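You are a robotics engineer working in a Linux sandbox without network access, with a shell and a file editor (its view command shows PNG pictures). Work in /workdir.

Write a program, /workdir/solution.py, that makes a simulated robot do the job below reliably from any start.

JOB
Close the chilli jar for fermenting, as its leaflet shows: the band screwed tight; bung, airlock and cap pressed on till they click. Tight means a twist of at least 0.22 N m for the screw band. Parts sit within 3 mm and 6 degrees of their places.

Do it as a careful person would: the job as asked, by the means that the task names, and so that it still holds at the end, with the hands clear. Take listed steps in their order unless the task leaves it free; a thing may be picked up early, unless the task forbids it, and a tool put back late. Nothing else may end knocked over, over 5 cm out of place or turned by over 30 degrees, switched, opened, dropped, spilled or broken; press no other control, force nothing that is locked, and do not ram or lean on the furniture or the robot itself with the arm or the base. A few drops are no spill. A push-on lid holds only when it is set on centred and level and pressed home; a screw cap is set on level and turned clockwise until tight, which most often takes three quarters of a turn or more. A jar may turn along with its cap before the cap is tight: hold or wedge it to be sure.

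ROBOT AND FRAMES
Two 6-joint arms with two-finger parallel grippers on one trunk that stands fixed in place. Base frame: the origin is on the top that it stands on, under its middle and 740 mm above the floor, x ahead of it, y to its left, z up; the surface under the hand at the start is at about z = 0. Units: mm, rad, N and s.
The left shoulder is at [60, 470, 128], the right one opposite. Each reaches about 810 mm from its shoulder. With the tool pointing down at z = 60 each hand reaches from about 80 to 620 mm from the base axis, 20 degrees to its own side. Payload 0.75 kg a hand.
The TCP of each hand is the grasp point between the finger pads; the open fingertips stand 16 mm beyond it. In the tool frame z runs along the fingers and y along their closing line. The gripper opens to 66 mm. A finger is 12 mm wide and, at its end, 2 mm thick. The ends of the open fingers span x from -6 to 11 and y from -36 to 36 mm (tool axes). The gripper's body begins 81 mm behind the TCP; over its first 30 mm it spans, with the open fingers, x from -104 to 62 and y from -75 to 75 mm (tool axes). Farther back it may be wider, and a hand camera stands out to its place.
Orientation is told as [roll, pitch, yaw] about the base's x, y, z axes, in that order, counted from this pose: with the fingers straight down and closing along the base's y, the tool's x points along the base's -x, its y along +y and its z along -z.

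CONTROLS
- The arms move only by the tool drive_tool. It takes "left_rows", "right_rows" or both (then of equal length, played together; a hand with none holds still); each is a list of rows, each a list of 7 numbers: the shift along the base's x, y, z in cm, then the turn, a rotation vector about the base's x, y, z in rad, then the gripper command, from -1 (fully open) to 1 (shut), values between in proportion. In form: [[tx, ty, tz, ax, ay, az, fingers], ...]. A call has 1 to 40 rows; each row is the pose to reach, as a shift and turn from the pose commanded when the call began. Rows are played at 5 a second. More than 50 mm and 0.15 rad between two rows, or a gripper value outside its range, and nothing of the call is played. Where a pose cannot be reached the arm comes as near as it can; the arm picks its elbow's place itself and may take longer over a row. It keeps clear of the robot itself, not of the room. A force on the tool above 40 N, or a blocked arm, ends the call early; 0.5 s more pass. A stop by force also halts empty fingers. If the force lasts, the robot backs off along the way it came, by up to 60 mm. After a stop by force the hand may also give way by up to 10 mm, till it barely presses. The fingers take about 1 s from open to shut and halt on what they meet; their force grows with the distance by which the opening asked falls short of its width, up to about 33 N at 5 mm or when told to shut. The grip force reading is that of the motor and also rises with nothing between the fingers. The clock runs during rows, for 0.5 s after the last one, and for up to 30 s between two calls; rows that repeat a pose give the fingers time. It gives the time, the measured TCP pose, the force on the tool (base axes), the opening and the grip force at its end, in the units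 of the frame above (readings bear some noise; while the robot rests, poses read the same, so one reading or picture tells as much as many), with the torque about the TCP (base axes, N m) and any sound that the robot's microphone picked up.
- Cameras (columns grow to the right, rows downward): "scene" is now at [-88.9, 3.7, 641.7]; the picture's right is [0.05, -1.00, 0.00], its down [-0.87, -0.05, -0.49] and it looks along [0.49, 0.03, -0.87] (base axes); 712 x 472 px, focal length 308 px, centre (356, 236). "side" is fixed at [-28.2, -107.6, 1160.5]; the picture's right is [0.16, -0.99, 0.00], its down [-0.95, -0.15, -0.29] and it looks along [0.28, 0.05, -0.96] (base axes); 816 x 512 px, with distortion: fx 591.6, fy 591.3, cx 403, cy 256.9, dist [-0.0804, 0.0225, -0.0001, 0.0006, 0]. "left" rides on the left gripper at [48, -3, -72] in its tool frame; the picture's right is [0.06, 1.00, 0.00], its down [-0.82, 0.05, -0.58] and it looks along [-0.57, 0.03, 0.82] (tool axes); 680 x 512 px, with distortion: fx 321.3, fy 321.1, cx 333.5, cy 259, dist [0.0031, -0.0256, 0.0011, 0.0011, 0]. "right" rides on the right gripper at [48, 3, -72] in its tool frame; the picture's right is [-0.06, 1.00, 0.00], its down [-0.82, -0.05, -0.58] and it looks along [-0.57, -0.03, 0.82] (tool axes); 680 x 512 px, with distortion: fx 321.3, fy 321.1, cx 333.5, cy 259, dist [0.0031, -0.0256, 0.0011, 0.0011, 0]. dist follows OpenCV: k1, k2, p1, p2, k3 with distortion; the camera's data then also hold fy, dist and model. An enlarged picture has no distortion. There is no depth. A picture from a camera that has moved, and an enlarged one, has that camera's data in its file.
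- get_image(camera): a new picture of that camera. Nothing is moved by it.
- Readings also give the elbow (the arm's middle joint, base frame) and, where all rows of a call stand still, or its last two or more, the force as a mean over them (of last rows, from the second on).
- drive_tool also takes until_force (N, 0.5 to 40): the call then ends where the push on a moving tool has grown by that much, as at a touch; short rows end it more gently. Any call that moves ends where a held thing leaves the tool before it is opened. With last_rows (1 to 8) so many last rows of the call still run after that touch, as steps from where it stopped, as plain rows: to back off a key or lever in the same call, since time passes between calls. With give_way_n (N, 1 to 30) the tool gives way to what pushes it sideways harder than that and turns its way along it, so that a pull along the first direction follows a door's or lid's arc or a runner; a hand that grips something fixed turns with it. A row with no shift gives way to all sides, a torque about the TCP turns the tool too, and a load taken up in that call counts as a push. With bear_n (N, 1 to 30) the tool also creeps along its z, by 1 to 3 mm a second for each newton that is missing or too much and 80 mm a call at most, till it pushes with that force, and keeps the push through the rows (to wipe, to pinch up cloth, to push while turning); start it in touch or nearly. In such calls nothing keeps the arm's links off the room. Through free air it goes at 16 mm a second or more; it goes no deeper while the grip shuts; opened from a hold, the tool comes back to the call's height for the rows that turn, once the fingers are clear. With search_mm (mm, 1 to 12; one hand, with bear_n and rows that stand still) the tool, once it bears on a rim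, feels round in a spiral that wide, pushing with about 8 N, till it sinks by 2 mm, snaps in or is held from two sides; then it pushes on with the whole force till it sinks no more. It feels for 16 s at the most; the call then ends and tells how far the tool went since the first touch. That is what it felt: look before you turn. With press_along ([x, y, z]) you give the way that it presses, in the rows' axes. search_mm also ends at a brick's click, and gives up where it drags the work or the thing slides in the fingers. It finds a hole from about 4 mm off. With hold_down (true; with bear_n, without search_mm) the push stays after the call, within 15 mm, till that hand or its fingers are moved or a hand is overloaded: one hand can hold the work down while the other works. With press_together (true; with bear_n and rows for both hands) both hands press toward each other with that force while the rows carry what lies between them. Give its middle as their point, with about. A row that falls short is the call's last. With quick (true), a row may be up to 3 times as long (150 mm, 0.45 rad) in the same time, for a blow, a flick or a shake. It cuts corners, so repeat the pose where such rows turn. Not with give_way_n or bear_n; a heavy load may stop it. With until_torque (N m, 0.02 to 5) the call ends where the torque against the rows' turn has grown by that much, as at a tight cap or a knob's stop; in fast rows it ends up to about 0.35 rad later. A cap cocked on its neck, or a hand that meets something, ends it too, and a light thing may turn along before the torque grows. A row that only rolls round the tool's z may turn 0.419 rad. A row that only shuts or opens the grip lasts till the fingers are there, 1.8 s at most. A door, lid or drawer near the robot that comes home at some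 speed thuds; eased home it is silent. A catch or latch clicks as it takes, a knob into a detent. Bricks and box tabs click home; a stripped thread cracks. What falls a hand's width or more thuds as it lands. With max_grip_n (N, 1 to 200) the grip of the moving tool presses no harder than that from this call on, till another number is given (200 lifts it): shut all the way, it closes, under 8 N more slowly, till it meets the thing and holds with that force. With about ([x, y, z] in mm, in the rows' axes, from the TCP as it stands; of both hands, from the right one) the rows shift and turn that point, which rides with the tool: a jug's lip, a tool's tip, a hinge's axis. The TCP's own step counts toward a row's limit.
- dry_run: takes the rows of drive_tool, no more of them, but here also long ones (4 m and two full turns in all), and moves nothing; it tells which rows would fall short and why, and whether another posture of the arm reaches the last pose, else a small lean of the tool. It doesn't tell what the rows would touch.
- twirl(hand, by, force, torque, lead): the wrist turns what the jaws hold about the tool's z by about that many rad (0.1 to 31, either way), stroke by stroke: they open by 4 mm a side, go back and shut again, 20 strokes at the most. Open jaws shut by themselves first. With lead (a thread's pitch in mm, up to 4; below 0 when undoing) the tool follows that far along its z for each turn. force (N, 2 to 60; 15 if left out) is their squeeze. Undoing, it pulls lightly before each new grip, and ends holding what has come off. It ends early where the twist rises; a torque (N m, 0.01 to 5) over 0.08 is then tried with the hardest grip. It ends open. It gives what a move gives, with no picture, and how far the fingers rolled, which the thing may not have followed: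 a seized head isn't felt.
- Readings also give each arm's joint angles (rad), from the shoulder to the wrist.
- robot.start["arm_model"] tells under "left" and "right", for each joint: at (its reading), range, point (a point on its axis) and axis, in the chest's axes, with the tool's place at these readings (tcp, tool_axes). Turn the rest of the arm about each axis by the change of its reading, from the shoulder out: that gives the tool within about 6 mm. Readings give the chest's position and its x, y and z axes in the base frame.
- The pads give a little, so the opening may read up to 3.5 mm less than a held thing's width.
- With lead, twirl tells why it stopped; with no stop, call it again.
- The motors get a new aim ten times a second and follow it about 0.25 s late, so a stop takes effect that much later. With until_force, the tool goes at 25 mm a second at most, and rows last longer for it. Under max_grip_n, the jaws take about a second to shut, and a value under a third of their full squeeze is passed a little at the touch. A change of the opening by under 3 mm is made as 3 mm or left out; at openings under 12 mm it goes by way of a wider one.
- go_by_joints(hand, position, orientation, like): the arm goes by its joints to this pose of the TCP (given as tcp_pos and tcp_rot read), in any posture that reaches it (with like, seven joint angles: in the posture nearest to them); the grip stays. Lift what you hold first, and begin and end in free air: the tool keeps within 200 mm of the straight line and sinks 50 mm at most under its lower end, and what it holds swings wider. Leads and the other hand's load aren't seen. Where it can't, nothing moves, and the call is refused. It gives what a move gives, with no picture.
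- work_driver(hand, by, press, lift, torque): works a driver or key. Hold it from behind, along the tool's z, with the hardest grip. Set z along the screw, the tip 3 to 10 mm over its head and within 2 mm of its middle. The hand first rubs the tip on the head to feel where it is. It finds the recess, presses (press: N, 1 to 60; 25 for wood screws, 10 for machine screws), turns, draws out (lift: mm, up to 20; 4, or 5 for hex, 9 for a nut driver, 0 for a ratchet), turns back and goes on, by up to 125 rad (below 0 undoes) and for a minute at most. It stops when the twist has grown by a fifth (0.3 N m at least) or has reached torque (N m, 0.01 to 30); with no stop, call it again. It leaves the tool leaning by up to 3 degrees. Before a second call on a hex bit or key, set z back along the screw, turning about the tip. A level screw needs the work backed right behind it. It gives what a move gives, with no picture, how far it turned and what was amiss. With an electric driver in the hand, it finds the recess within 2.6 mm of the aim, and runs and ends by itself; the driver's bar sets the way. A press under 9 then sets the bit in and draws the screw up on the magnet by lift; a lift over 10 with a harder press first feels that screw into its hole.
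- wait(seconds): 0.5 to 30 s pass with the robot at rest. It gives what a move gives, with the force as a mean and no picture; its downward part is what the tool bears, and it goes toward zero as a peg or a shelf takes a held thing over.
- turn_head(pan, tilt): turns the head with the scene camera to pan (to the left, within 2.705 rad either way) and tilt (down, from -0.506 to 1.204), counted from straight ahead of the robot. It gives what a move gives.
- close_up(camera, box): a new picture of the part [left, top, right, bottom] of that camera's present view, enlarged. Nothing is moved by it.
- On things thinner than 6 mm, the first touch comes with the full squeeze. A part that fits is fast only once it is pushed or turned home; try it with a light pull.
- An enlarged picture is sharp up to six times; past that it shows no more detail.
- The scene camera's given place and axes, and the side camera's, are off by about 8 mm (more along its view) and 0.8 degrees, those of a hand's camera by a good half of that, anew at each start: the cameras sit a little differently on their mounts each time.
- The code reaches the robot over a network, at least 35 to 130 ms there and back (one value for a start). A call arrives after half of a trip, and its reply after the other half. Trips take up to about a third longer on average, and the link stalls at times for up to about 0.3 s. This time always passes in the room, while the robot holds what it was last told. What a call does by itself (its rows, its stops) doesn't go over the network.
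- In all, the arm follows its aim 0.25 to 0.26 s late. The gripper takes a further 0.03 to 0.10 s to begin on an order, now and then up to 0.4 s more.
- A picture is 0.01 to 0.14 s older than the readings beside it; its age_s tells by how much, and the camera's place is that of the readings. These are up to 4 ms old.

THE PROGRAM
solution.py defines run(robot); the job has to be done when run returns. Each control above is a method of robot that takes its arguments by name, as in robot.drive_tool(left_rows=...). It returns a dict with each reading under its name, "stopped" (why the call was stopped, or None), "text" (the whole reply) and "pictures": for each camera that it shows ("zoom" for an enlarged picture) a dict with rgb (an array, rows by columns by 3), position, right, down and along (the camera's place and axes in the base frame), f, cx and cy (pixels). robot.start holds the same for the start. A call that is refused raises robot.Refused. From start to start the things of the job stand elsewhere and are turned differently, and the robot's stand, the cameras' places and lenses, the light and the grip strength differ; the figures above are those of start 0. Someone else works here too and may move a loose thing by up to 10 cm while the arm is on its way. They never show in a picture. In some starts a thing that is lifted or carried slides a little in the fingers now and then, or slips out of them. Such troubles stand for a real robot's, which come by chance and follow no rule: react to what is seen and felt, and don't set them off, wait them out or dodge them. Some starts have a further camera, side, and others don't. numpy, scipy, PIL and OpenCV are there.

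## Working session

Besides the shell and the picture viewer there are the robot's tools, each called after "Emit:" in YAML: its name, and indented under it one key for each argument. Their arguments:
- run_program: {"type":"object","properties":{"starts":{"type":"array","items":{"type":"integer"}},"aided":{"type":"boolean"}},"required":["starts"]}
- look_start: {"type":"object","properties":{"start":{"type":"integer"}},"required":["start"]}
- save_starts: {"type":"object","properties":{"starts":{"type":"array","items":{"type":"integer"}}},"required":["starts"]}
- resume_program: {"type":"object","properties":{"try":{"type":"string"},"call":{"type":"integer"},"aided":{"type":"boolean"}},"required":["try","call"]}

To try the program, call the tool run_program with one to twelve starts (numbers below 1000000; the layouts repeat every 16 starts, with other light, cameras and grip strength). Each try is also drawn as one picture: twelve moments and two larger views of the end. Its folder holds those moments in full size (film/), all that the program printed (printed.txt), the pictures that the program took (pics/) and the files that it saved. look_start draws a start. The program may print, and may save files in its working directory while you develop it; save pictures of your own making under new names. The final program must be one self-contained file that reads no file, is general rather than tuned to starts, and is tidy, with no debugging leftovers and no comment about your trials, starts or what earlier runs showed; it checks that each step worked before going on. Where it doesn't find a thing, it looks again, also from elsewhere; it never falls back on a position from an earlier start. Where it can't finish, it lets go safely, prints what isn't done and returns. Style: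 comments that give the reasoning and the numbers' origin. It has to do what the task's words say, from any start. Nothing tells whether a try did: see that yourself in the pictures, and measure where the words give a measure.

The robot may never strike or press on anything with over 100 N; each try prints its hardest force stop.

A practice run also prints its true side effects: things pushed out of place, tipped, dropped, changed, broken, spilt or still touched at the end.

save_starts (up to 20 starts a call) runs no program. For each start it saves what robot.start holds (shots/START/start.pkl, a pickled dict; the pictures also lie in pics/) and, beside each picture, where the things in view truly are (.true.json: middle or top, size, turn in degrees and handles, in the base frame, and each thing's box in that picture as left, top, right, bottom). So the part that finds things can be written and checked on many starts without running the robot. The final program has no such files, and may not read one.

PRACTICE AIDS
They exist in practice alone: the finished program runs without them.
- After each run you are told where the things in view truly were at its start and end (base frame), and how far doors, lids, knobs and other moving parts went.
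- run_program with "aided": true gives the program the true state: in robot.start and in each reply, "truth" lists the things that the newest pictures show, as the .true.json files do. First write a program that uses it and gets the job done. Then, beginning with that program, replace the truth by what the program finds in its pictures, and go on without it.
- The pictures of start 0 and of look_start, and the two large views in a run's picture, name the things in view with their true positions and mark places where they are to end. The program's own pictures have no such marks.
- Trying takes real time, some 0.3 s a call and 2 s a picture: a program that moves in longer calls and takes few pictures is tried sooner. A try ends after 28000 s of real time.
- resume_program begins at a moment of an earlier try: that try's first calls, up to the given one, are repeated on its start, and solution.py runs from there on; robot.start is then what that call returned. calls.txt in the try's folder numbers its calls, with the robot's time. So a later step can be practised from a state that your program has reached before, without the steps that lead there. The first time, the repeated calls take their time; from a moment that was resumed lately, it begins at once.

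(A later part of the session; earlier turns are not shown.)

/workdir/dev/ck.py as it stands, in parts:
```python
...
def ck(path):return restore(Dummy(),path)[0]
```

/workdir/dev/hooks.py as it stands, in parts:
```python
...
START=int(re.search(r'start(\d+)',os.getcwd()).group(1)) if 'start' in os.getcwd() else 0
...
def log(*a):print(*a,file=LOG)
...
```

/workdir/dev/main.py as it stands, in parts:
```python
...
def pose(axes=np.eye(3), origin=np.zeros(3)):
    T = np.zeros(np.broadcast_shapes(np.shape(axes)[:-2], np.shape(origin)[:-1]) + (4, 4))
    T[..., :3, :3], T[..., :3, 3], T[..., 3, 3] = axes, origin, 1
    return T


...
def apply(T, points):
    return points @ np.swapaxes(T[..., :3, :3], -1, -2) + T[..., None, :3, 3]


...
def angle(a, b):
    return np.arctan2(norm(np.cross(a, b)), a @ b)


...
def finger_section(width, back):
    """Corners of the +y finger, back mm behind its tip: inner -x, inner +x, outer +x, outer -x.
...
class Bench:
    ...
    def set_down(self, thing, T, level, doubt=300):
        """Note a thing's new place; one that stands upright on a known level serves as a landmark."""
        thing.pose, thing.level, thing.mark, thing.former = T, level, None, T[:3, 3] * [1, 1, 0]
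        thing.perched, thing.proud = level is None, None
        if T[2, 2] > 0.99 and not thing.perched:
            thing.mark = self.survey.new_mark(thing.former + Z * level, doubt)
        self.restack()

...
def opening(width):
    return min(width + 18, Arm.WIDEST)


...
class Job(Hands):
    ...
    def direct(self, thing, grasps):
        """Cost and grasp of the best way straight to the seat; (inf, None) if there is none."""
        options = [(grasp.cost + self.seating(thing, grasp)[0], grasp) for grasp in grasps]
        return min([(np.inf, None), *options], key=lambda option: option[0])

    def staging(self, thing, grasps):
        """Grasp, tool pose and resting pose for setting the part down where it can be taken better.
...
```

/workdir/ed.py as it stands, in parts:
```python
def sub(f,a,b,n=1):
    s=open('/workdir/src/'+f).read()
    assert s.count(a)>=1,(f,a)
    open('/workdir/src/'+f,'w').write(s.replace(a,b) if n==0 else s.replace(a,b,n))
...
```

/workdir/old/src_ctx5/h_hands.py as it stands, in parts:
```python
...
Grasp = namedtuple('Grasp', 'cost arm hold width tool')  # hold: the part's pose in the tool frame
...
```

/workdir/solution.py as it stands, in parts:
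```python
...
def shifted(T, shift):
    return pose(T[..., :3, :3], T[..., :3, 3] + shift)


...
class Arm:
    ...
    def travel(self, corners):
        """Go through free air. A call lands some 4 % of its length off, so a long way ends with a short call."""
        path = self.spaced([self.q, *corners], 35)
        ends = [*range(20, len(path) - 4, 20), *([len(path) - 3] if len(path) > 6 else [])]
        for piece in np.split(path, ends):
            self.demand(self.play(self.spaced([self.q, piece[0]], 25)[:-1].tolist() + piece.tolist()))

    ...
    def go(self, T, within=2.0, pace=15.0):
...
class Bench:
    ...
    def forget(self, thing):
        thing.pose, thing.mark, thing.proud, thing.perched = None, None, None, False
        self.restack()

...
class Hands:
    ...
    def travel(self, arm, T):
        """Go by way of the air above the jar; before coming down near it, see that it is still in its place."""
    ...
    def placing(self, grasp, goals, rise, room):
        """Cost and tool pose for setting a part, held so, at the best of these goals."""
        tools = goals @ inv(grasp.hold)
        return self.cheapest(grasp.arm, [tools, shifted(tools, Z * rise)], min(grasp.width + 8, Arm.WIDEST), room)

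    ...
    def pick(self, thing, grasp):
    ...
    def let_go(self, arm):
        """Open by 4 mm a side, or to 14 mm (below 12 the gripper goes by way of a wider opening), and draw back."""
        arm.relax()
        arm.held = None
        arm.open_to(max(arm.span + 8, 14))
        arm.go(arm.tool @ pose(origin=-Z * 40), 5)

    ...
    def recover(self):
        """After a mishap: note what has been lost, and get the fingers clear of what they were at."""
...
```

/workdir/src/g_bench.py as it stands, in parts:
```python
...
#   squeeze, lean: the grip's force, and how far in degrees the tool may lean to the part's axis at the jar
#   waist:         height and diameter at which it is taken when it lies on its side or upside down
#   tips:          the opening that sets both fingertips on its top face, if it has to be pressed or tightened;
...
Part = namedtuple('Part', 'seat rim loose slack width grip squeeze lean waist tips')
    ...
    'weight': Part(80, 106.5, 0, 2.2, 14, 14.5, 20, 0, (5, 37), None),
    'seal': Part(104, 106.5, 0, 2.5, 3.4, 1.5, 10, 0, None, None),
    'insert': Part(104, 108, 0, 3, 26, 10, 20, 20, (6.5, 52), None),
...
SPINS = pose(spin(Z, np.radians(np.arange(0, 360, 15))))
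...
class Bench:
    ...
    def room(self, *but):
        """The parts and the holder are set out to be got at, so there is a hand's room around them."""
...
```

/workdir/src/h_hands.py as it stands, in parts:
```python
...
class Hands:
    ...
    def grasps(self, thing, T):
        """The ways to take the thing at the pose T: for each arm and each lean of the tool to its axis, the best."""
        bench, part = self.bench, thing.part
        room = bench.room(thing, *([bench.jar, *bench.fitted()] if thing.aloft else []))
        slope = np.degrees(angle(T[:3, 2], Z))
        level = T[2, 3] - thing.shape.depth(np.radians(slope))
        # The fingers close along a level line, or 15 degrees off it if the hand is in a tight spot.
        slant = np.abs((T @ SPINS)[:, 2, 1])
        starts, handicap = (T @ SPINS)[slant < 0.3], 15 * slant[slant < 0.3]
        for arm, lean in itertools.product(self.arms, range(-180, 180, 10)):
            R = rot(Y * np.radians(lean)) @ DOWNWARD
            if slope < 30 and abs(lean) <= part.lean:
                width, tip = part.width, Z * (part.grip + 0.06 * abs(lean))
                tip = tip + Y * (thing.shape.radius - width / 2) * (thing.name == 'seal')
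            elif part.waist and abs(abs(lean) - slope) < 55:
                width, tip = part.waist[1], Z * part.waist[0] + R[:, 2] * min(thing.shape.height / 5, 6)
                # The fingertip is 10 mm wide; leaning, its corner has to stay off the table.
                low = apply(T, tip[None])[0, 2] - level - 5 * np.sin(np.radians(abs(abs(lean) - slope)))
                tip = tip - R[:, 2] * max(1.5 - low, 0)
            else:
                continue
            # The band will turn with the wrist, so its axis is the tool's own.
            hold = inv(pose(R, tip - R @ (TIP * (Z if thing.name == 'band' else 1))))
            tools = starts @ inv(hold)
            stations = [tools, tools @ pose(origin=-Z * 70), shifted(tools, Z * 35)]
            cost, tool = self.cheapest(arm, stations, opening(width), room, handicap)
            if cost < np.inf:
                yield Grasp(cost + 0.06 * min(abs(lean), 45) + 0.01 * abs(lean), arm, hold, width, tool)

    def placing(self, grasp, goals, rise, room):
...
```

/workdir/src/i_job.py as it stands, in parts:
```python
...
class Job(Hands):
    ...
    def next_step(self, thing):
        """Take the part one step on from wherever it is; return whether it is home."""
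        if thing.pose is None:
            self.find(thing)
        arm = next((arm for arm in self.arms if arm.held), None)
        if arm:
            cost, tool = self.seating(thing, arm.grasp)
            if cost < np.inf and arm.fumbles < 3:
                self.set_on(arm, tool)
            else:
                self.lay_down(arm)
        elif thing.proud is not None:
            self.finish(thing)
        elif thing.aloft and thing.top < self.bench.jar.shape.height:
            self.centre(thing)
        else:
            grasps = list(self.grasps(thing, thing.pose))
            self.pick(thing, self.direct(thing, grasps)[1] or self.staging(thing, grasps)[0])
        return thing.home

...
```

View /workdir/tmp/a.png

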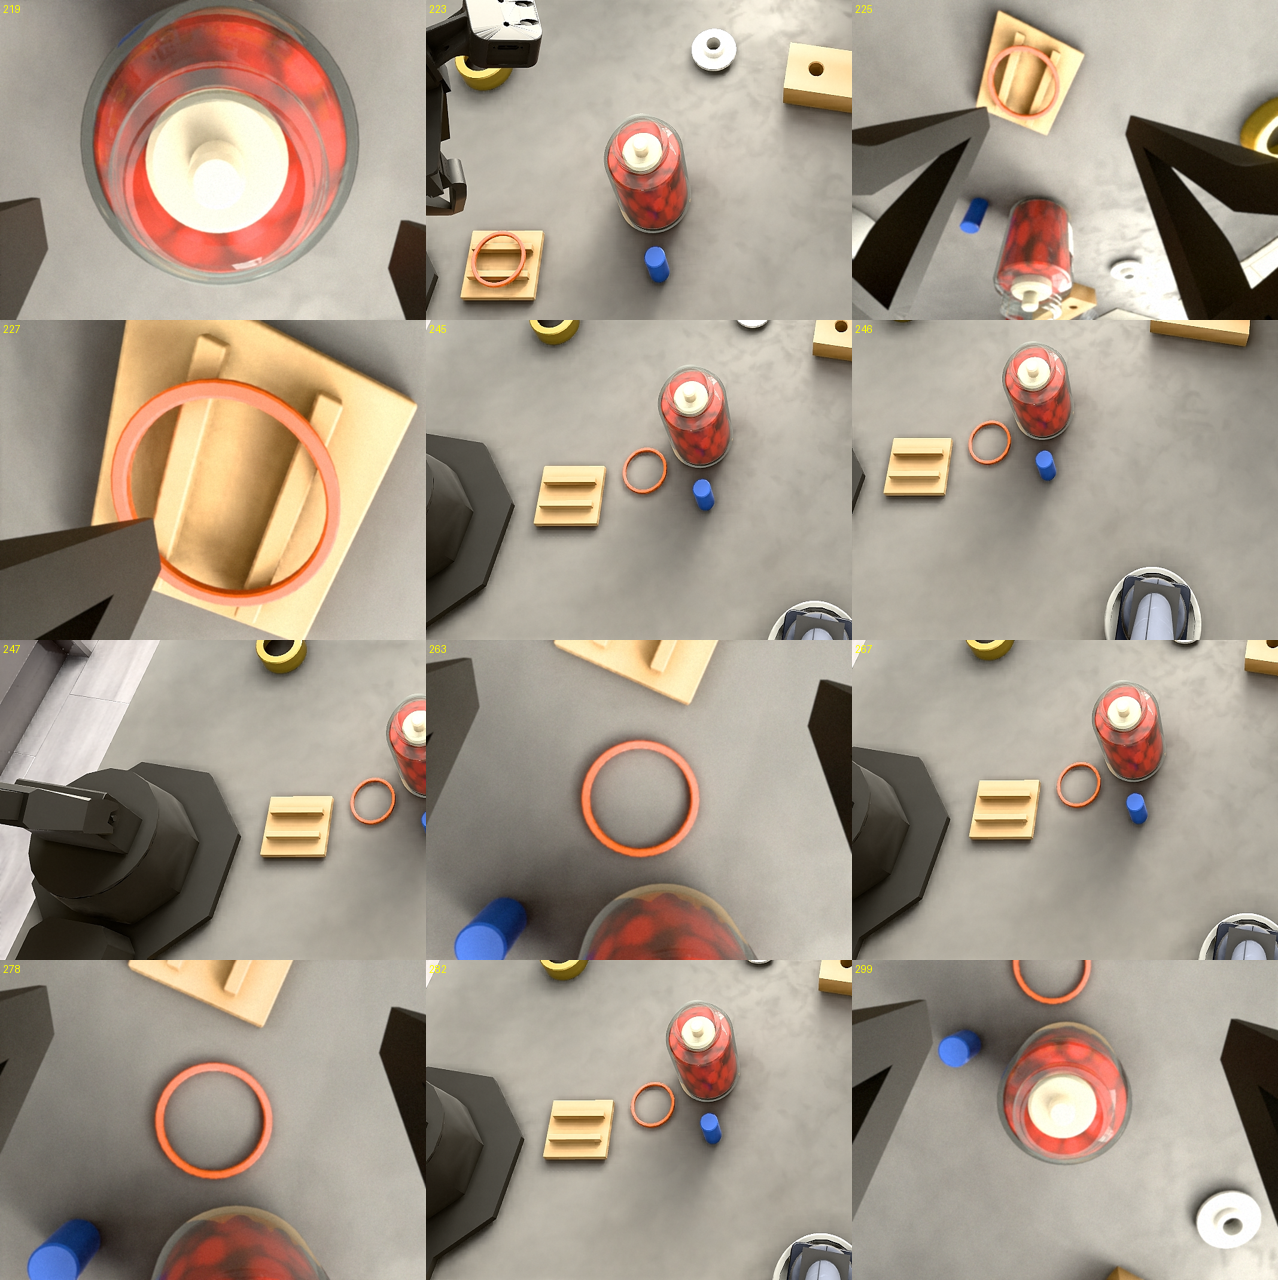

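```bash
cd /workdir && grep -n "seal" src/b_shapes.py src/a_geom.py; grep -n "TIP =" -B2 -A22 src/b_shapes.py | head -80; cat build.py; ls dev; cat dev/hooks.py 2>/dev/null | head -150; grep -a -h "PICK seal" runs/05*/log.txt | cut -c1-200 | sort | uniq | tail -70
```

```text
src/b_shapes.py:142:    'seal': Lathe('orange', [(23.2, 0), (25.6, 0), (26.1, 0.5), (26.1, 3.5), (25.6, 4), (23.2, 4), (22.7, 3.5), (22.7, 0.5)]),
82-
83-
84:TIP = np.array([2.6, 0, 16])  # the middle between the fingertips, in the tool frame
85-
86-
87-def finger_section(width, back):
88-    """Corners of the +y finger, back mm behind its tip: inner -x, inner +x, outer +x, outer -x.
89-
90-    The fingers are wedges; their slopes are measured in the hand cameras' pictures.
91-    """
92-    flare = min(back, 66)
93-    inner, outer = width / 2 - 0.1 + 0.098 * flare, width / 2 + 0.5 + 0.31 * flare
94-    return np.array([[-2.6 - 0.36 * flare, inner, 16 - back], [7.8 + 0.31 * flare, inner, 16 - back],
95-                     [7.8 + 0.24 * flare, outer, 16 - back], [-2.6 - 0.3 * flare, outer, 16 - back]])
96-
97-
98-def along_lines(lines):
99-    """Points and tangents along straight edges, each given by its ends and its number of points."""
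100-    return (np.vstack([a + np.outer((np.arange(n) + 0.5) / n, b - a) for a, b, n in lines]),
101-            np.vstack([np.tile(unit(b - a), (n, 1)) for a, b, n in lines]))
102-
103-
104-class Holder:
105-    """The top face of the wooden holder that stands between the arms, in the way of low fingers."""
106-
import glob,sys
src=''.join(open(f).read() for f in sorted(glob.glob('/workdir/src/[a-z]_*.py')))
open('/workdir/dev/main.py','w').write(src.rstrip()+'\n')
a=sys.argv[1:]
if a and a[0]=='final':open('/workdir/solution.py','w').write(''.join(l for l in src.splitlines(True) if not l.lstrip().startswith('log(')).rstrip()+'\n')
elif a:
    res=None if a[0]=='dev' else '%s/ck_%03d.pkl'%(glob.glob('/workdir/runs/%s*'%a[0])[0].split('/')[-1],int(a[1]))
    open('/workdir/solution.py','w').write(src+open('/workdir/dev/hooks.py').read()+'\nRESUME=%r;UPTO=%r\n'%(res,a[2] if len(a)>2 else None))
__pycache__
a1.py
a2.py
a3.py
a4.py
a5.py
a6.py
c0.py
c1.py
c2.py
c3.py
c4.py
c5.py
c6.py
c7.py
cal.py
ck.py
d1.py
d10.py
d11.py
d2.py
d3.py
d4.py
d5.py
d6.py
d7.py
d8.py
d9.py
dl.py
e4e.py
f1.py
fake.py
g1.py
g2.py
geo.py
h1.py
h2.py
h3.py
h4.py
h5.py
h6.py
h7.py
hooks.py
i1.py
i2.py
i3.py
i4.py
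i5.py
i6.py
i7.py
i8.py
i9.py
k1.py
k2.py
kin.py
lg.sh
lib.py
main.py
mv.py
off.py
old_job.txt
p1.py
p2.py
p3.py
r1.py
r2.py
r3.py
r4.py
s1.py
shapes.py
sum.sh
t1.py
tr.sh
vis.py
x1.py
x10.py
x11.py
x2.py
x3.py
x4.py
x5.py
x6.py
x7.py
xb.py
xd.py
xp.py

# ================= dev hooks
import os,re,json,pickle,time,traceback,io
from PIL import Image
np.set_printoptions(precision=2,suppress=True,linewidth=220)
START=int(re.search(r'start(\d+)',os.getcwd()).group(1)) if 'start' in os.getcwd() else 0
LOG=open('log.txt','w',buffering=1)
def log(*a):print(*a,file=LOG)
class Spy:
    def __init__(s,r,n=0):s._r=r;s.start=r.start;s.Refused=r.Refused;s.n=n;s.t=r.start['time'];s.last=r.start
    def __getattr__(s,k):
        f=getattr(s._r,k)
        def g(**kw):
            r=f(**kw);s.n+=1;s.t=r.get('time',s.t)
            if 'time' in r:s.last=r
            if k in('drive_tool','twirl','wait'):
                h='left' if 'left_rows' in kw or kw.get('hand')=='left' else 'right'
                rows=kw.get(h+'_rows',[[0]*7]);o={a:b for a,b in kw.items() if 'rows' not in a or a=='last_rows'}
                extra=[l for l in r['text'].split('\n') if 'allow a turn' not in l and not re.match(r'(time|left_|right_|chest|head|left joints|right joints)',l.strip())]
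                log(f'  #{s.n} t{s.t:.0f} {h[0]} n{len(rows)}',np.array(rows[-1][:3])*10,o or '','p',r[h+'_tcp_pos'],'F',r[h+'_wrist_force'],'T',r[h+'_torque'],'w',r[h+'_grip_width'],r[h+'_grasp_force'],*extra,*[f'{a}={b}' for a,b in r.items() if not re.match('time|left|right|chest|head|text|pictures|stopped',a)])
            return r
        return g
_vi=View.__init__
SPY=[None];VIEWS=[]
def _init(self,picture,camera,stance):
    _vi(self,picture,camera,stance);self.n=SPY[0].n if SPY[0] else 0;self.drawn=[];self.picture=picture
    if stance is not None:flush();VIEWS.append(self)
View.__init__=_init
def flush():
    while VIEWS:
        v=VIEWS.pop();im=v.rgb.copy()
        for px,col in v.drawn:
            for p in px:cv2.circle(im,tuple(np.round(p*8).astype(int)),5,col,-1,cv2.LINE_AA,3)
        cv2.drawContours(im,cv2.findContours(v.blocked,cv2.RETR_LIST,cv2.CHAIN_APPROX_SIMPLE)[0],-1,(0,160,255),1)
        cv2.putText(im,str(v.n),(5,22),0,.8,(255,0,255),2)
        os.makedirs('v',exist_ok=True);Image.fromarray(im).save(f'v/{v.n:03d}.jpg',quality=88)
        d=dict(camera=v.camera,stance=v.stance,pose=v.pose,blocked=np.packbits(v.blocked),solids=[(nm_(s),T) for s,T in v.solids],fits=getattr(v,'fits',[]))
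        pickle.dump(d,open(f'v/{v.n:03d}.pkl','wb'))
NAMES={id(s):n for n,s in SHAPES.items()}
def nm_(s):return 'bung' if isinstance(s,Squashed) else 'holder' if isinstance(s,Holder) else 'jar' if isinstance(s,Stack) else 'fill' if s is FILLING else NAMES.get(id(s),'fingers')
_fit=fit
def fit(view,shape,guess,sigma,*a,**k):
    f=_fit(view,shape,guess,sigma,*a,**k);nm=nm_(shape)
    if f.pose is not None:
        if f.support>.2:view.drawn.append((outline(view,shape,f.pose)[1][::2],(0,255,0)))
        view.fits=getattr(view,'fits',[])+[(nm,tuple(f))]
        log(f'  v{view.n} {nm} sup {f.support:.2f} sh {f.share:.2f} at',f.pose[:3,3].round(1),'ax',np.degrees(f.pose[:3,2]).round(1),'d',(f.pose-guess)[:3,3].round(1))
    else:log(f'  v{view.n} {nm} nofit')
    return f
class _P(pickle.Pickler):
    def persistent_id(s,o):
        if isinstance(o,Spy):return ('robot',)
        if isinstance(o,Stack):return ('stack',[(NAMES[id(a)],float(b)) for a,b in o.layers[1:]])
        if isinstance(o,Lathe):return ('shape',NAMES[id(o)])
        if isinstance(o,type) and o.__name__ in('Job','Bench','Arm','Thing','Survey','Chain','Grasp','Part','Fit'):return ('cls',o.__name__)
class _AnyPart(tuple):
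    def __new__(c,*a):return tuple.__new__(c,a)
class _U(pickle.Unpickler):
    def persistent_load(s,p):return SPY[0] if p[0]=='robot' else SHAPES[p[1]] if p[0]=='shape' else Stack([(SHAPES[a],b) for a,b in p[1]]) if p[0]=='stack' else _AnyPart if p[1]=='Part' else globals()[p[1]]
def save(name,job,**more):
    _P(open(f'ck_{name}.pkl','wb')).dump((SPY[0].n,SPY[0].start,job,more));log('CHECKPOINT',name,'call',SPY[0].n)
def restore(robot,path):
    SPY[0]=Spy(robot);n,start,job,more=_U(open('/workdir/runs/'+path,'rb')).load();SPY[0].n=n;SPY[0].start=start
    for t in job.bench.things.values():t.part=PARTS.get(t.name)
    for t in job.bench.things.values():vars(t).setdefault('bias',np.zeros(3))
    for a in job.arms:vars(a).setdefault('fumbles',0);vars(a).setdefault('mishaps',[])
    vars(job).setdefault('twists',[]);vars(job).setdefault('tilt',np.zeros(3));job.bench.restack();JOB[0]=job
    return job,more
def truth0():
    t=json.load(open(f'/workdir/shots/{START%16}/pics/000_scene.true.json'));return {x['name']:x for x in next(v for v in t.values() if isinstance(v,list))}
LONG={'jar':'chilli jar','weight':'stoneware weight','seal':'rubber seal','insert':'lid insert','band':'screw band','bung':'rubber bung','airlock':'airlock','float':'airlock float','cap':'airlock cap'}

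_tr=Trouble.__init__
def _ti(self,*a):Exception.__init__(self,*a);log('TROUBLE',*a)
Trouble.__init__=_ti
def state(job):
    for t in job.bench.things.values():log('   ',t.name,None if t.pose is None else (t.pose[:3,3].round(1),t.pose[:3,2].round(2)),t.level,t.sure,t.proud,t.home)

JOB=[None];STEP=[0]
def _wrap(cls,name,before=None,after=None):
    f=getattr(cls,name)
    def g(self,*a,**k):
        if before:before(self,*a,**k)
        r=f(self,*a,**k)
        if after:after(self,r,*a,**k)
        return r
    setattr(cls,name,g)
def _step(job,th):
    JOB[0]=job;save('%03d'%SPY[0].n,job);log('STEP',th.name,'t',SPY[0].t,'cpu',round(time.process_time()))
_wrap(Job,'next_step',_step)
_wrap(Job,'look_round',None,lambda j,r:state(j))
_wrap(Job,'pick',lambda j,t,g:log('PICK',t.name,g.arm.side,'cost',round(g.cost,1),'lean',round(np.degrees(angle(g.hold[:3,2],-Z))),'at',t.pose[:3,3].round(),t.pose[:3,2].round(2),'q',j.survey.joints(g.arm.side,g.tool)))
_wrap(Job,'set_on',lambda j,a,T:log('SETON',a.held.name,'q',j.survey.joints(a.side,T)))
_wrap(Job,'put_down',lambda j,a,T,R:log('PUTDOWN',a.held.name,R[:3,3].round(),R[:3,2].round(2)))
_wrap(Job,'find',lambda j,t:log('FIND',t.name,t.former),lambda j,r,t:log('FOUND',t.name,t.pose[:3,3].round(),t.pose[:3,2].round(2),t.level))
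_wrap(Job,'see_hold',lambda j,a,v:setattr(a,'h0',a.hold),lambda j,r,a,v:log('HOLD',a.held.name,r,'d',(a.hold-a.h0)[:3,3].round(1),'tilt',round(np.degrees(angle(a.hold[:3,2],a.h0[:3,2])),1),'w',a.width))
_wrap(Job,"aim",None,lambda j,r,a,_:log('AIM',r.round(1),'mark',j.bench.jar.pose[:3,3].round(1)))
_wrap(Arm,'lower',None,lambda a,r,T,*b:log('LOWER',(a.tool-T)[:3,3].round(1)))
_lk=likeness
def likeness(view,shape,T):
    r=_lk(view,shape,T);log(f'  v{view.n} {nm_(shape)} like {r:.2f}');return r
_run=run
def run(robot):
    try:
        if RESUME:
            job,more=restore(robot,RESUME)
            try:
                for name in PARTS:
                    if not job.bench.things[name].home:job.persist(job.next_step,job.bench.things[name])
                    if name==UPTO:break
            except Trouble as t:print('not done',name,t)
            for a in job.arms:job.withdraw(a)
        else:
            SPY[0]=Spy(robot);_run(SPY[0])
    except Exception:traceback.print_exc();log(traceback.format_exc())
    flush();log('END',SPY[0].t,'cpu',round(time.process_time()))
    import collections;print(dict(collections.Counter(l.strip()[8:] for l in open('log.txt') if l.startswith('TROUBLE'))))
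_wrap(Arm,'nestle',None,lambda a,r,T,rad:log('NESTLE',rad,(a.tool-T)[:3,3].round(1)))
_play=Arm.play;PLAYS=open('plays.pkl','wb')
def _pl(a,path,push=None,**o):
    d=dict(side=a.side,q0=a.q,l0=a.lead,s0=a.strain,path=np.array(path),push=push,held=a.held and a.held.name,who=traceback.extract_stack(limit=3)[0].name)
    r=_play(a,path,push,**o);d.update(n=SPY[0].n,q1=a.q,l1=a.lead,s1=a.strain,F=a.force,J=a.levers());pickle.dump(d,PLAYS);PLAYS.flush();return r
Arm.play=_pl
PICK seal left cost 2.3 lean 0 at [ 36. 106. 105.] [-0.01  0.09  1.  ] q [ 1.57  0.    1.94 -0.01  1.13  0.28]
PICK seal left cost 3.3 lean 0 at [353. 239.   0.] [0. 0. 1.] q [ 0.7   0.22  2.05 -0.07  0.89  1.71]
PICK seal left cost 3.3 lean 0 at [452. 405.  -0.] [0. 0. 1.] q [ 0.17  0.27  1.97 -0.05  0.89  1.5 ]
PICK seal left cost 3.4 lean 0 at [352. 234.   0.] [0. 0. 1.] q [ 0.74  0.23  2.02 -0.07  0.9   2.28]
PICK seal left cost 4.1 lean 0 at [352. 235.   0.] [0. 0. 1.] q [ 0.76  0.26  1.99 -0.07  0.91  2.83]
PICK seal left cost 4.6 lean 0 at [353. 235.   0.] [0. 0. 1.] q [ 0.77  0.29  1.93 -0.07  0.93 -2.93]
PICK seal left cost 5.4 lean 0 at [352. 235.   0.] [0. 0. 1.] q [ 0.74  0.23  2.03 -0.07  0.9   2.28]
PICK seal left cost 5.4 lean 0 at [353. 235.   0.] [0. 0. 1.] q [ 0.71  0.22  2.04 -0.07  0.89  1.72]
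PICK seal left cost 5.5 lean 0 at [352. 234.   0.] [0. 0. 1.] q [ 0.76  0.32  1.88 -0.07  0.95 -2.42]
PICK seal left cost 5.5 lean 0 at [353. 235.   0.] [0. 0. 1.] q [ 0.67  0.23  2.03 -0.07  0.9   1.16]
PICK seal left cost 5.8 lean 0 at [285. 392.  16.] [0. 0. 1.] q [ 0.2  -0.15  2.45  0.05  0.85  0.02]
PICK seal left cost 5.9 lean 0 at [241. 329.  16.] [0. 0. 1.] q [ 0.56 -0.16  2.47 -0.03  0.85  0.07]
PICK seal left cost 5.9 lean 0 at [260. 340.  16.] [0. 0. 1.] q [ 0.44 -0.15  2.44  0.05  0.85 -0.1 ]
PICK seal left cost 5.9 lean 0 at [261. 342.  16.] [0. 0. 1.] q [ 0.44 -0.15  2.44  0.05  0.84 -0.1 ]
PICK seal left cost 5.9 lean 0 at [261. 343.  16.] [0. 0. 1.] q [ 0.44 -0.15  2.44  0.05  0.85 -0.1 ]
PICK seal left cost 5.9 lean 0 at [284. 394.  16.] [0. 0. 1.] q [ 0.2  -0.15  2.45  0.05  0.85  0.01]
PICK seal left cost 5.9 lean 0 at [285. 392.  16.] [0. 0. 1.] q [ 0.2  -0.15  2.45  0.05  0.85  0.01]
PICK seal left cost 5.9 lean 0 at [305. 311.  16.] [0. 0. 1.] q [ 0.48  0.01  2.26  0.01  0.84 -0.02]
PICK seal left cost 6.0 lean 0 at [116. 305.  16.] [0. 0. 1.] q [ 1.1  -0.38  2.65  0.    0.83  0.03]
PICK seal left cost 6.0 lean 0 at [126. 291.  16.] [0. 0. 1.] q [ 1.08 -0.31  2.61 -0.    0.87  0.05]
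PICK seal left cost 6.0 lean 0 at [135. 297.  16.] [0. 0. 1.] q [ 1.04 -0.3   2.59 -0.02  0.83  0.01]
PICK seal left cost 6.0 lean 0 at [136. 296.  16.] [0. 0. 1.] q [ 1.05 -0.3   2.6  -0.02  0.83  0.01]
PICK seal left cost 6.0 lean 0 at [137. 297.  16.] [0. 0. 1.] q [ 1.04 -0.3   2.6  -0.02  0.83  0.01]
PICK seal left cost 6.0 lean 0 at [176. 230.  16.] [0. 0. 1.] q [ 1.02 -0.06  2.34  0.    0.87 -0.  ]
PICK seal left cost 6.0 lean 0 at [177. 232.  16.] [0. 0. 1.] q [ 1.02 -0.05  2.34 -0.    0.87 -0.01]
PICK seal left cost 6.0 lean 0 at [178. 230.  16.] [0. 0. 1.] q [ 1.02 -0.06  2.34  0.    0.86 -0.01]
PICK seal left cost 6.0 lean 0 at [180. 261.  16.] [0. 0. 1.] q [ 0.94 -0.14  2.45 -0.01  0.87  0.13]
PICK seal left cost 6.0 lean 0 at [180. 263.  16.] [0. 0. 1.] q [ 0.94 -0.15  2.45 -0.01  0.88  0.12]
PICK seal left cost 6.0 lean 0 at [181. 262.  16.] [0. 0. 1.] q [ 0.94 -0.13  2.43 -0.01  0.87 -0.12]
PICK seal left cost 6.0 lean 0 at [202. 384.  16.] [0. 0. 1.] q [ 0.37 -0.4   2.68  0.07  0.85 -0.17]
PICK seal left cost 6.0 lean 0 at [206. 382.  16.] [0. 0. 1.] q [ 0.43 -0.37  2.65 -0.05  0.84 -0.08]
PICK seal left cost 6.0 lean 0 at [207. 382.  16.] [0. 0. 1.] q [ 0.43 -0.37  2.65 -0.05  0.84 -0.08]
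PICK seal left cost 6.0 lean 0 at [209. 343.  16.] [0. 0. 1.] q [ 0.58 -0.28  2.58  0.    0.85  0.04]
PICK seal left cost 6.0 lean 0 at [209. 343.  16.] [0. 0. 1.] q [ 0.58 -0.29  2.58 -0.    0.85  0.04]
PICK seal left cost 6.0 lean 0 at [239. 330.  16.] [0. 0. 1.] q [ 0.56 -0.17  2.47 -0.03  0.85  0.07]
PICK seal left cost 6.0 lean 0 at [241. 330.  16.] [0. 0. 1.] q [ 0.56 -0.17  2.47 -0.03  0.85  0.08]
PICK seal left cost 6.0 lean 0 at [242. 330.  16.] [0. 0. 1.] q [ 0.56 -0.16  2.47 -0.03  0.85  0.08]
PICK seal left cost 6.0 lean 0 at [268. 365.  16.] [0. 0. 1.] q [ 0.36 -0.17  2.48 -0.03  0.86  0.06]
PICK seal left cost 6.0 lean 0 at [269. 366.  16.] [0. 0. 1.] q [ 0.36 -0.17  2.48 -0.03  0.86  0.06]
PICK seal left cost 6.0 lean 0 at [276. 401.  16.] [0. 0. 1.] q [ 0.2  -0.17  2.47 -0.01  0.86 -0.07]
PICK seal left cost 6.0 lean 0 at [276. 401.  16.] [0. 0. 1.] q [ 0.2  -0.17  2.48 -0.01  0.86 -0.08]
PICK seal left cost 6.0 lean 0 at [305. 312.  16.] [0. 0. 1.] q [ 0.48  0.02  2.25  0.02  0.83 -0.03]
PICK seal left cost 6.0 lean 0 at [330. 377.  16.] [0. 0. 1.] q [0.25 0.01 2.27 0.   0.84 0.03]
PICK seal left cost 6.0 lean 0 at [331. 377.  16.] [0. 0. 1.] q [ 0.26  0.    2.28 -0.    0.83  0.02]
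PICK seal left cost 6.0 lean 0 at [332. 377.  16.] [0. 0. 1.] q [0.25 0.01 2.27 0.   0.84 0.03]
PICK seal left cost 6.0 lean 0 at [339. 399.  16.] [0. 0. 1.] q [ 0.2   0.02  2.25 -0.07  0.89 -0.1 ]
PICK seal left cost 6.0 lean 0 at [339. 400.  16.] [0. 0. 1.] q [ 0.19  0.03  2.24 -0.07  0.89 -0.11]
PICK seal left cost 6.0 lean 0 at [340. 398.  16.] [0. 0. 1.] q [ 0.2   0.03  2.25 -0.07  0.88 -0.1 ]
PICK seal left cost 6.1 lean 0 at [115. 306.  16.] [0. 0. 1.] q [ 1.11 -0.38  2.66  0.    0.82  0.02]
PICK seal left cost 6.1 lean 0 at [116. 306.  16.] [0. 0. 1.] q [ 1.12 -0.33  2.62  0.    0.82 -0.48]
PICK seal left cost 6.1 lean 0 at [126. 291.  16.] [0. 0. 1.] q [ 1.08 -0.32  2.61 -0.    0.87  0.05]
PICK seal left cost 6.1 lean 0 at [180. 262.  16.] [0. 0. 1.] q [ 0.95 -0.11  2.41 -0.01  0.87 -0.39]
PICK seal left cost 6.1 lean 0 at [201. 385.  16.] [0. 0. 1.] q [ 0.37 -0.43  2.7   0.08  0.86  0.08]
PICK seal left cost 6.1 lean 0 at [202. 384.  16.] [0. 0. 1.] q [ 0.37 -0.4   2.68  0.08  0.85 -0.16]
PICK seal left cost 6.1 lean 0 at [205. 381.  16.] [0. 0. 1.] q [ 0.43 -0.37  2.65 -0.05  0.84 -0.08]
PICK seal left cost 6.1 lean 0 at [330. 378.  16.] [0. 0. 1.] q [ 0.25  0.01  2.27 -0.    0.84  0.03]
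PICK seal left cost 6.1 lean 0 at [353. 235.   0.] [0. 0. 1.] q [ 0.76  0.25  1.99 -0.07  0.91  2.83]
PICK seal left cost 6.3 lean 0 at [117. 306.  16.] [0. 0. 1.] q [ 1.11 -0.42  2.69  0.    0.84  0.56]
PICK seal left cost 6.5 lean 0 at [353. 234.   0.] [0. 0. 1.] q [ 0.77  0.29  1.93 -0.07  0.93 -2.93]
PICK seal left cost 7.2 lean 0 at [353. 235.   0.] [0. 0. 1.] q [ 0.67  0.22  2.03 -0.07  0.9   1.16]
PICK seal right cost 1.3 lean 0 at [242. -96. 105.] [0.06 0.06 1.  ] q [-1.15  0.34  1.46 -0.06  1.4  -0.57]
PICK seal right cost 1.7 lean 0 at [148.  15. 105.] [-0.08 -0.05  1.  ] q [-1.45  0.52  1.18  0.04  1.36 -0.89]
PICK seal right cost 2.2 lean 0 at [ 121. -116.  105.] [0.01 0.1  0.99] q [-1.36  0.16  1.73  0.06  1.36 -2.65]
PICK seal right cost 3.0 lean 0 at [180.   0.   0.] [0. 0. 1.] q [-1.39  0.6   1.4   0.05  1.15 -0.05]
PICK seal right cost 3.0 lean 0 at [180.   0.   0.] [0. 0. 1.] q [-1.39  0.6   1.41  0.05  1.14 -0.05]
PICK seal right cost 3.0 lean 0 at [180.   0.   0.] [0. 0. 1.] q [-1.39  0.61  1.4   0.05  1.15 -0.05]
PICK seal right cost 3.1 lean 0 at [179.  -0.   0.] [0. 0. 1.] q [-1.38  0.64  1.34  0.05  1.17 -0.57]
PICK seal right cost 3.1 lean 0 at [180.   1.   0.] [0. 0. 1.] q [-1.38  0.64  1.33  0.05  1.18 -0.56]
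PICK seal right cost 3.3 lean 0 at [208.   6.   0.] [0. 0. 1.] q [-1.31  0.59  1.42 -0.03  1.11  0.57]
PICK seal right cost 3.4 lean 0 at [106.  52.   0.] [0. 0. 1.] q [-1.52  0.76  1.1  -0.03  1.26 -0.42]
```

```bash
cd /workdir && cp -r src tmp/src_057 && cat dev/ck.py | head -30; cat > tmp/e.py <<'EOF'
from ed import sub
sub('g_bench.py', "'seal': Part(104, 106.5, 0, 2.5, 3.4, 1.5, 10, 0, None, None),", "'seal': Part(104, 106.5, 0, 2.5, 3.4, 1.5, 10, 0, (1.5, 3.4), None),")
sub('g_bench.py', "#   waist:         height and diameter at which it is taken when it lies on its side or upside down",
 "#   waist:         height and width at which it is taken on its side, upside down, or by a tool that leans more")
sub('h_hands.py', """        starts, handicap = (T @ SPINS)[slant < 0.3], 15 * slant[slant < 0.3]
""", """        starts, handicap, ways = (T @ SPINS)[slant < 0.3], 15 * slant[slant < 0.3], []
""")
sub('h_hands.py', """                tip = tip + Y * (thing.shape.radius - width / 2) * (thing.name == 'seal')
            elif part.waist and abs(abs(lean) - slope) < 55:
""", """            elif abs(abs(lean) - slope) < 55:
""")
sub('h_hands.py', """                continue
            # The band will turn with the wrist, so its axis is the tool's own.
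""", """                continue
            tip = tip + Y * (thing.shape.radius - width / 2) * (thing.name == 'seal')
            # The band will turn with the wrist, so its axis is the tool's own.
""")
sub('h_hands.py', """                yield Grasp(cost + 0.06 * min(abs(lean), 45) + 0.01 * abs(lean), arm, hold, width, tool)
""", """                ways.append(Grasp(cost + 0.06 * min(abs(lean), 45) + 0.01 * abs(lean), arm, hold, width, tool))
        # Leaning fingers get only a corner on the seal's low wall, so that is for where an upright hand has no room.
        return [way for way in ways if thing.name == 'seal' and way.hold[2, 2] < -0.99] or ways
""")
sub('i_job.py', "grasps = list(self.grasps(thing, thing.pose))", "grasps = self.grasps(thing, thing.pose)")
EOF
PYTHONPATH=. python3 tmp/e.py && python3 build.py; grep -n "waist" src/*.py; grep -a -n "^STEP" runs/056_start159/log.txt | head -12; grep -a "CHECKPOINT" runs/056_start159/log.txt | head -12
```

```text
# offline access to checkpoints
import sys,os;sys.path.insert(0,'/workdir/dev');sys.path.insert(0,'/workdir')
os.makedirs('/workdir/tmp/w_start0',exist_ok=True);os.chdir('/workdir/tmp/w_start0')
exec(open('/workdir/dev/main.py').read()+open('/workdir/dev/hooks.py').read())
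class Dummy:
    start={'time':0};Refused=Exception
def ck(path):return restore(Dummy(),path)[0]
src/a_geom.py:107:        waist = spin(-Z, q[..., 0])
src/a_geom.py:108:        elbow = self.shoulder + flaws[10:13] + a * (waist @ spin(Y, q[..., 1] + self.crook))[..., 2]
src/a_geom.py:109:        R = waist @ spin(Y, q[..., 1] + q[..., 2])
src/a_geom.py:121:        waist = -np.arctan2(w[..., 1], w[..., 0])
src/a_geom.py:124:        R = spin(-Y, upper + bend) @ spin(Z, waist) @ T[..., :3, :3]
src/a_geom.py:125:        return np.stack([waist, upper - self.crook, bend + self.crook, -np.arctan2(R[..., 1, 2], R[..., 0, 2]),
src/g_bench.py:10:#   waist:         height and width at which it is taken on its side, upside down, or by a tool that leans more
src/g_bench.py:14:Part = namedtuple('Part', 'seat rim loose slack width grip squeeze lean waist tips')
src/h_hands.py:190:                width, tip = part.waist[1], Z * part.waist[0] + R[:, 2] * min(thing.shape.height / 5, 6)
1519:STEP weight t 149.2 cpu 62
1547:STEP weight t 175.6 cpu 67
1573:STEP weight t 200.0 cpu 69
1600:STEP weight t 231.9 cpu 70
1649:STEP weight t 267.0 cpu 71
1659:STEP seal t 270.3 cpu 72
1689:STEP seal t 295.5 cpu 73
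1717:STEP seal t 319.1 cpu 74
1747:STEP seal t 349.0 cpu 75
1792:STEP seal t 376.9 cpu 76
1802:STEP insert t 380.0 cpu 77
1830:STEP insert t 402.2 cpu 78
CHECKPOINT 077 call 77
CHECKPOINT 093 call 93
CHECKPOINT 108 call 108
CHECKPOINT 128 call 128
CHECKPOINT 151 call 151
CHECKPOINT 154 call 154
CHECKPOINT 172 call 172
CHECKPOINT 189 call 189
CHECKPOINT 209 call 209
CHECKPOINT 226 call 226
CHECKPOINT 229 call 229
CHECKPOINT 245 call 245
```

```bash
cd /workdir && cat > dev/z1.py <<'EOF'
import sys;sys.path.insert(0,'/workdir/dev')
from ck import *
job=ck('056_start159/ck_154.pkl');b=job.bench;s=b.things['seal'];J=b.jar.pose[:3,3].copy();print('jar',J.round())
def plan(p):
    b.set_down(s,pose(origin=np.r_[p[:2],0.]),0,doubt=3);t=time.process_time()
    G=job.grasps(s,s.pose)
    leans=sorted({round(np.degrees(angle(g.hold[:3,2],-Z))) for g in G})
    c,g=job.direct(s,G);how='direct'
    if g is None:
        try:g,tool,rest=job.staging(s,G);how='stage %s'%rest[:2,3].round()
        except Trouble as e:return print(p.round(),'NONE',leans)
    tips=apply(g.tool,finger_section(opening(3.4),0))[:,2]
    print(p.round(),g.arm.side,'lean',round(np.degrees(angle(g.hold[:3,2],-Z))),'cost %.1f'%g.cost,how,leans,'tip z',tips.min().round(1),tips.max().round(1),'%.1fs'%(time.process_time()-t))
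plan(np.array([164.,229,0]))
for d in (65,78,95,115):
    for a in range(0,360,60):plan(J+d*np.array([np.cos(np.radians(a)),np.sin(np.radians(a)),0]))
EOF
python3 dev/z1.py
```

```text
jar [210.  86.   0.]
[164. 229.   0.] left lean 0 cost 3.1 direct [0] tip z 1.5 1.5 0.1s
[275.  86.   0.] left lean 20 cost 4.9 stage [242. 206.] [20, 30, 40] tip z 1.3 4.8 2.4s
[242. 142.   0.] left lean 20 cost 5.2 stage [242. 206.] [20, 30, 40] tip z 1.3 4.8 2.4s
[177. 142.   0.] left lean 20 cost 7.5 stage [112. -72.] [20, 30, 40] tip z 1.3 4.8 2.4s
[145.  86.   0.] left lean 20 cost 6.2 stage [242. 206.] [20, 30, 40] tip z 1.3 4.8 2.4s
[177.  30.   0.] left lean 20 cost 5.2 stage [242. 206.] [20, 30, 40] tip z 1.3 4.8 2.8s
[242.  30.   0.] right lean 20 cost 5.3 stage [112. -72.] [20, 30, 40] tip z 1.3 4.8 2.8s
[288.  86.   0.] left lean 10 cost 7.8 direct [10, 20, 30, 40] tip z 1.4 3.2 0.2s
[249. 154.   0.] left lean 10 cost 8.2 direct [10, 20, 30, 40] tip z 1.4 3.2 0.2s
[171. 154.   0.] left lean 20 cost 5.7 stage [112. -72.] [20, 30, 40] tip z 1.3 4.8 2.5s
[132.  86.   0.] left lean 20 cost 6.0 stage [242. 206.] [20, 30, 40] tip z 1.3 4.8 2.6s
[171.  18.   0.] left lean 10 cost 8.0 direct [10, 20, 30, 40] tip z 1.4 3.2 0.3s
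[249.  18.   0.] left lean 10 cost 8.2 direct [10, 20, 30, 40] tip z 1.4 3.2 0.3s
[305.  86.   0.] left lean 0 cost 3.3 direct [0] tip z 1.5 1.5 0.2s
[257. 168.   0.] left lean 0 cost 3.2 direct [0] tip z 1.5 1.5 0.2s
[162. 168.   0.] left lean 0 cost 4.3 direct [0] tip z 1.5 1.5 0.2s
[115.  86.   0.] left lean 0 cost 5.1 direct [0] tip z 1.5 1.5 0.3s
[162.   4.   0.] left lean 0 cost 3.7 direct [0] tip z 1.5 1.5 0.3s
[257.   4.   0.] left lean 0 cost 3.8 direct [0] tip z 1.5 1.5 0.3s
[325.  86.   0.] left lean 0 cost 2.9 direct [0] tip z 1.5 1.5 0.2s
[267. 186.   0.] left lean 0 cost 2.9 direct [0] tip z 1.5 1.5 0.2s
[152. 186.   0.] left lean 0 cost 3.3 direct [0] tip z 1.5 1.5 0.2s
[95. 86.  0.] left lean 0 cost 3.6 direct [0] tip z 1.5 1.5 0.3s
[152. -14.   0.] left lean 0 cost 3.2 direct [0] tip z 1.5 1.5 0.3s
[267. -14.   0.] left lean 0 cost 3.2 direct [0] tip z 1.5 1.5 0.2s
```

```bash
cd /workdir && for s in 152 153 154 155 156 157 158 159 160 161; do f=runs/056_start$s/log.txt; echo $s $(grep -a -B1 -m1 "^STEP seal" $f | head -1) $(grep -a -m1 "^    jar" $f | cut -c1-60); done
cat > dev/test_seal.py <<'EOF'

CASES={159:('056_start159/ck_154.pkl',77,120),156:(None,68,0),153:(None,72,60),158:(None,80,30)}
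import glob as _g
def _ck(s):
    L=open('/workdir/runs/056_start%d/log.txt'%s,errors='replace').read().split('\n');k=next(i for i,l in enumerate(L) if l.startswith('STEP seal'))
    return '056_start%d/ck_%s.pkl'%(s,L[k-1].split()[1])
RESUME=_ck(START);UPTO='seal'
_restore=restore
def restore(robot,path):
    job,more=_restore(robot,path);_,d,a=CASES[START];b=job.bench;s=b.things['seal']
    job.pick(s,min(job.grasps(s,s.pose),key=lambda g:g.cost));arm=next(x for x in job.arms if x.held)
    p=b.jar.pose[:3,3]+[d*np.cos(np.radians(a)),d*np.sin(np.radians(a)),42]
    c,tool=job.placing(arm.grasp,shifted(SPINS,p),35,b.room(s));log('TESTDROP',p,c)
    job.travel(arm,shifted(tool,Z*35));arm.go(tool,1.5);job.let_go(arm);s.former=p*[1,1,0];b.forget(s);job.recover()
    return job,more
EOF
python3 build.py dev && cat dev/test_seal.py >> solution.py
```

```text
152 CHECKPOINT 149 call 149 jar (array([ 121.3, -120.5, 0.1]), array([0., 0., 1.]
153 CHECKPOINT 118 call 118 jar (array([294.2, 151.6, 0.1]), array([0., 0., 1.]))
154 CHECKPOINT 108 call 108 jar (array([349. , 147.5, 0. ]), array([0., 0., 1.]))
155 CHECKPOINT 116 call 116 jar (array([217.8, 193.8, -0. ]), array([0., 0., 1.]))
156 CHECKPOINT 105 call 105 jar (array([197.3, 218.7, 0.1]), array([0., 0., 1.]))
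157 CHECKPOINT 101 call 101 jar (array([ 66.4, 201.6, -0. ]), array([0., 0., 1.]))
158 CHECKPOINT 152 call 152 jar (array([180.3, 109.7, 0.1]), array([0., 0., 1.]))
159 CHECKPOINT 154 call 154 jar (array([208.4, 87.3, 0.1]), array([0., 0., 1.]))
160 CHECKPOINT 105 call 105 jar (array([240.9, 143.2, 0. ]), array([0., 0., 1.]))
161 CHECKPOINT 112 call 112 jar (array([186. , 40.7, 0.1]), array([0., 0., 1.]))
```

Emit:
resume_program:
  try: "056_start156"
  call: 105

```text
start 156: the program ran to its end; ended at 311 s after 94 calls; force stops 0; side effects: none; picture: runs/058_start156/film.png
truly, at the start (base frame, mm): chilli jar middle [197.0, 215.0, 53.0], turned -112.0 degrees; stoneware weight middle [415.0, 395.0, 11.0], turned 55.0 degrees; rubber seal middle [202.0, 383.0, 18.0], turned 80.0 degrees; lid insert middle [311.0, 129.0, 9.0], turned -51.0 degrees; airlock float middle [420.0, 85.0, 18.0], turned 27.0 degrees; screw band middle [305.0, 413.0, 10.0], turned 116.0 degrees; rubber bung middle [437.0, 241.0, 9.0], turned -78.0 degrees; airlock middle [182.0, 80.0, 16.0], turned -144.0 degrees; airlock cap middle [229.0, -147.0, 7.0], turned 158.0 degrees; oak stave middle [377.0, -425.0, 49.0], turned 180.0 degrees; oak stave middle [377.0, -387.0, 49.0], turned 180.0 degrees; oak stave middle [423.0, -425.0, 49.0], turned 180.0 degrees; oak stave middle [377.0, -349.0, 49.0], turned 180.0 degrees; oak stave middle [423.0, -387.0, 49.0], turned 180.0 degrees; top hoop middle [255.0, -470.0, 7.0], turned 90.0 degrees; oak stave middle [423.0, -349.0, 49.0], turned 180.0 degrees
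truly, at the end (base frame, mm): chilli jar middle [197.0, 214.0, 53.0], turned -112.0 degrees; stoneware weight middle [197.0, 215.0, 91.0], turned 85.0 degrees; rubber seal middle [197.0, 215.0, 106.0], turned 4.0 degrees; lid insert middle [311.0, 129.0, 9.0], turned -51.0 degrees; airlock float middle [420.0, 85.0, 18.0], turned 27.0 degrees; screw band middle [305.0, 413.0, 10.0], turned 116.0 degrees; rubber bung middle [437.0, 241.0, 9.0], turned -78.0 degrees; airlock middle [182.0, 80.0, 16.0], turned -144.0 degrees; airlock cap middle [229.0, -147.0, 7.0], turned 158.0 degrees; oak stave middle [377.0, -425.0, 49.0], turned 180.0 degrees; oak stave middle [377.0, -387.0, 49.0], turned 180.0 degrees; oak stave middle [423.0, -425.0, 49.0], turned 180.0 degrees; oak stave middle [377.0, -349.0, 49.0], turned 180.0 degrees; oak stave middle [423.0, -387.0, 49.0], turned 180.0 degrees; top hoop middle [255.0, -470.0, 7.0], turned 90.0 degrees; oak stave middle [423.0, -349.0, 49.0], turned 180.0 degrees
{}
```

Emit:
resume_program:
  try: "056_start153"
  call: 118

```text
start 153: the program ran to its end; ended at 456 s after 164 calls; force stops 0; side effects: none; picture: runs/059_start153/film.png
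truly, at the start (base frame, mm): chilli jar middle [298.0, 150.0, 53.0], turned -77.0 degrees; stoneware weight middle [214.0, 81.0, 11.0], turned -171.0 degrees; rubber seal middle [336.0, 375.0, 18.0], turned 71.0 degrees; lid insert middle [181.0, 213.0, 9.0], turned 26.0 degrees; airlock float middle [218.0, -13.0, 18.0], turned 24.0 degrees; screw band middle [413.0, 235.0, 10.0], turned 99.0 degrees; rubber bung middle [407.0, -128.0, 9.0], turned -158.0 degrees; airlock middle [299.0, 262.0, 16.0], turned 55.0 degrees; airlock cap middle [176.0, -87.0, 7.0], turned 173.0 degrees; airlock holder middle [370.0, -15.0, 13.0], turned -90.0 degrees; seal rest middle [336.0, 375.0, 8.0], turned 71.0 degrees; coffee tower leaflet middle [586.0, -200.0, 133.0], turned 90.0 degrees; fermenting jar leaflet middle [636.0, 280.0, 133.0], turned -76.0 degrees; oak stave middle [377.0, -349.0, 49.0], turned 180.0 degrees; oak stave middle [423.0, -349.0, 49.0], turned 180.0 degrees; oak stave middle [377.0, -387.0, 49.0], turned 180.0 degrees
truly, at the end (base frame, mm): chilli jar middle [295.0, 150.0, 53.0], turned -84.0 degrees; stoneware weight middle [295.0, 149.0, 91.0], turned -121.0 degrees; rubber seal middle [296.0, 150.0, 107.0], turned -77.0 degrees; lid insert middle [181.0, 213.0, 9.0], turned 26.0 degrees; airlock float middle [218.0, -13.0, 18.0], turned 24.0 degrees; screw band middle [413.0, 235.0, 10.0], turned 99.0 degrees; rubber bung middle [407.0, -128.0, 9.0], turned -158.0 degrees; airlock middle [299.0, 262.0, 16.0], turned 55.0 degrees; airlock cap middle [176.0, -87.0, 7.0], turned 173.0 degrees; oak stave middle [377.0, -425.0, 49.0], turned 180.0 degrees; oak stave middle [377.0, -387.0, 49.0], turned 180.0 degrees; oak stave middle [423.0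, -425.0, 49.0], turned 180.0 degrees; oak stave middle [377.0, -349.0, 49.0], turned 180.0 degrees; oak stave middle [423.0, -387.0, 49.0], turned 180.0 degrees; top hoop middle [255.0, -470.0, 7.0], turned 90.0 degrees; oak stave middle [423.0, -349.0, 49.0], turned 180.0 degrees
{'the seal has left the fingers': 1, 'the seal is not in its seat': 1}
```

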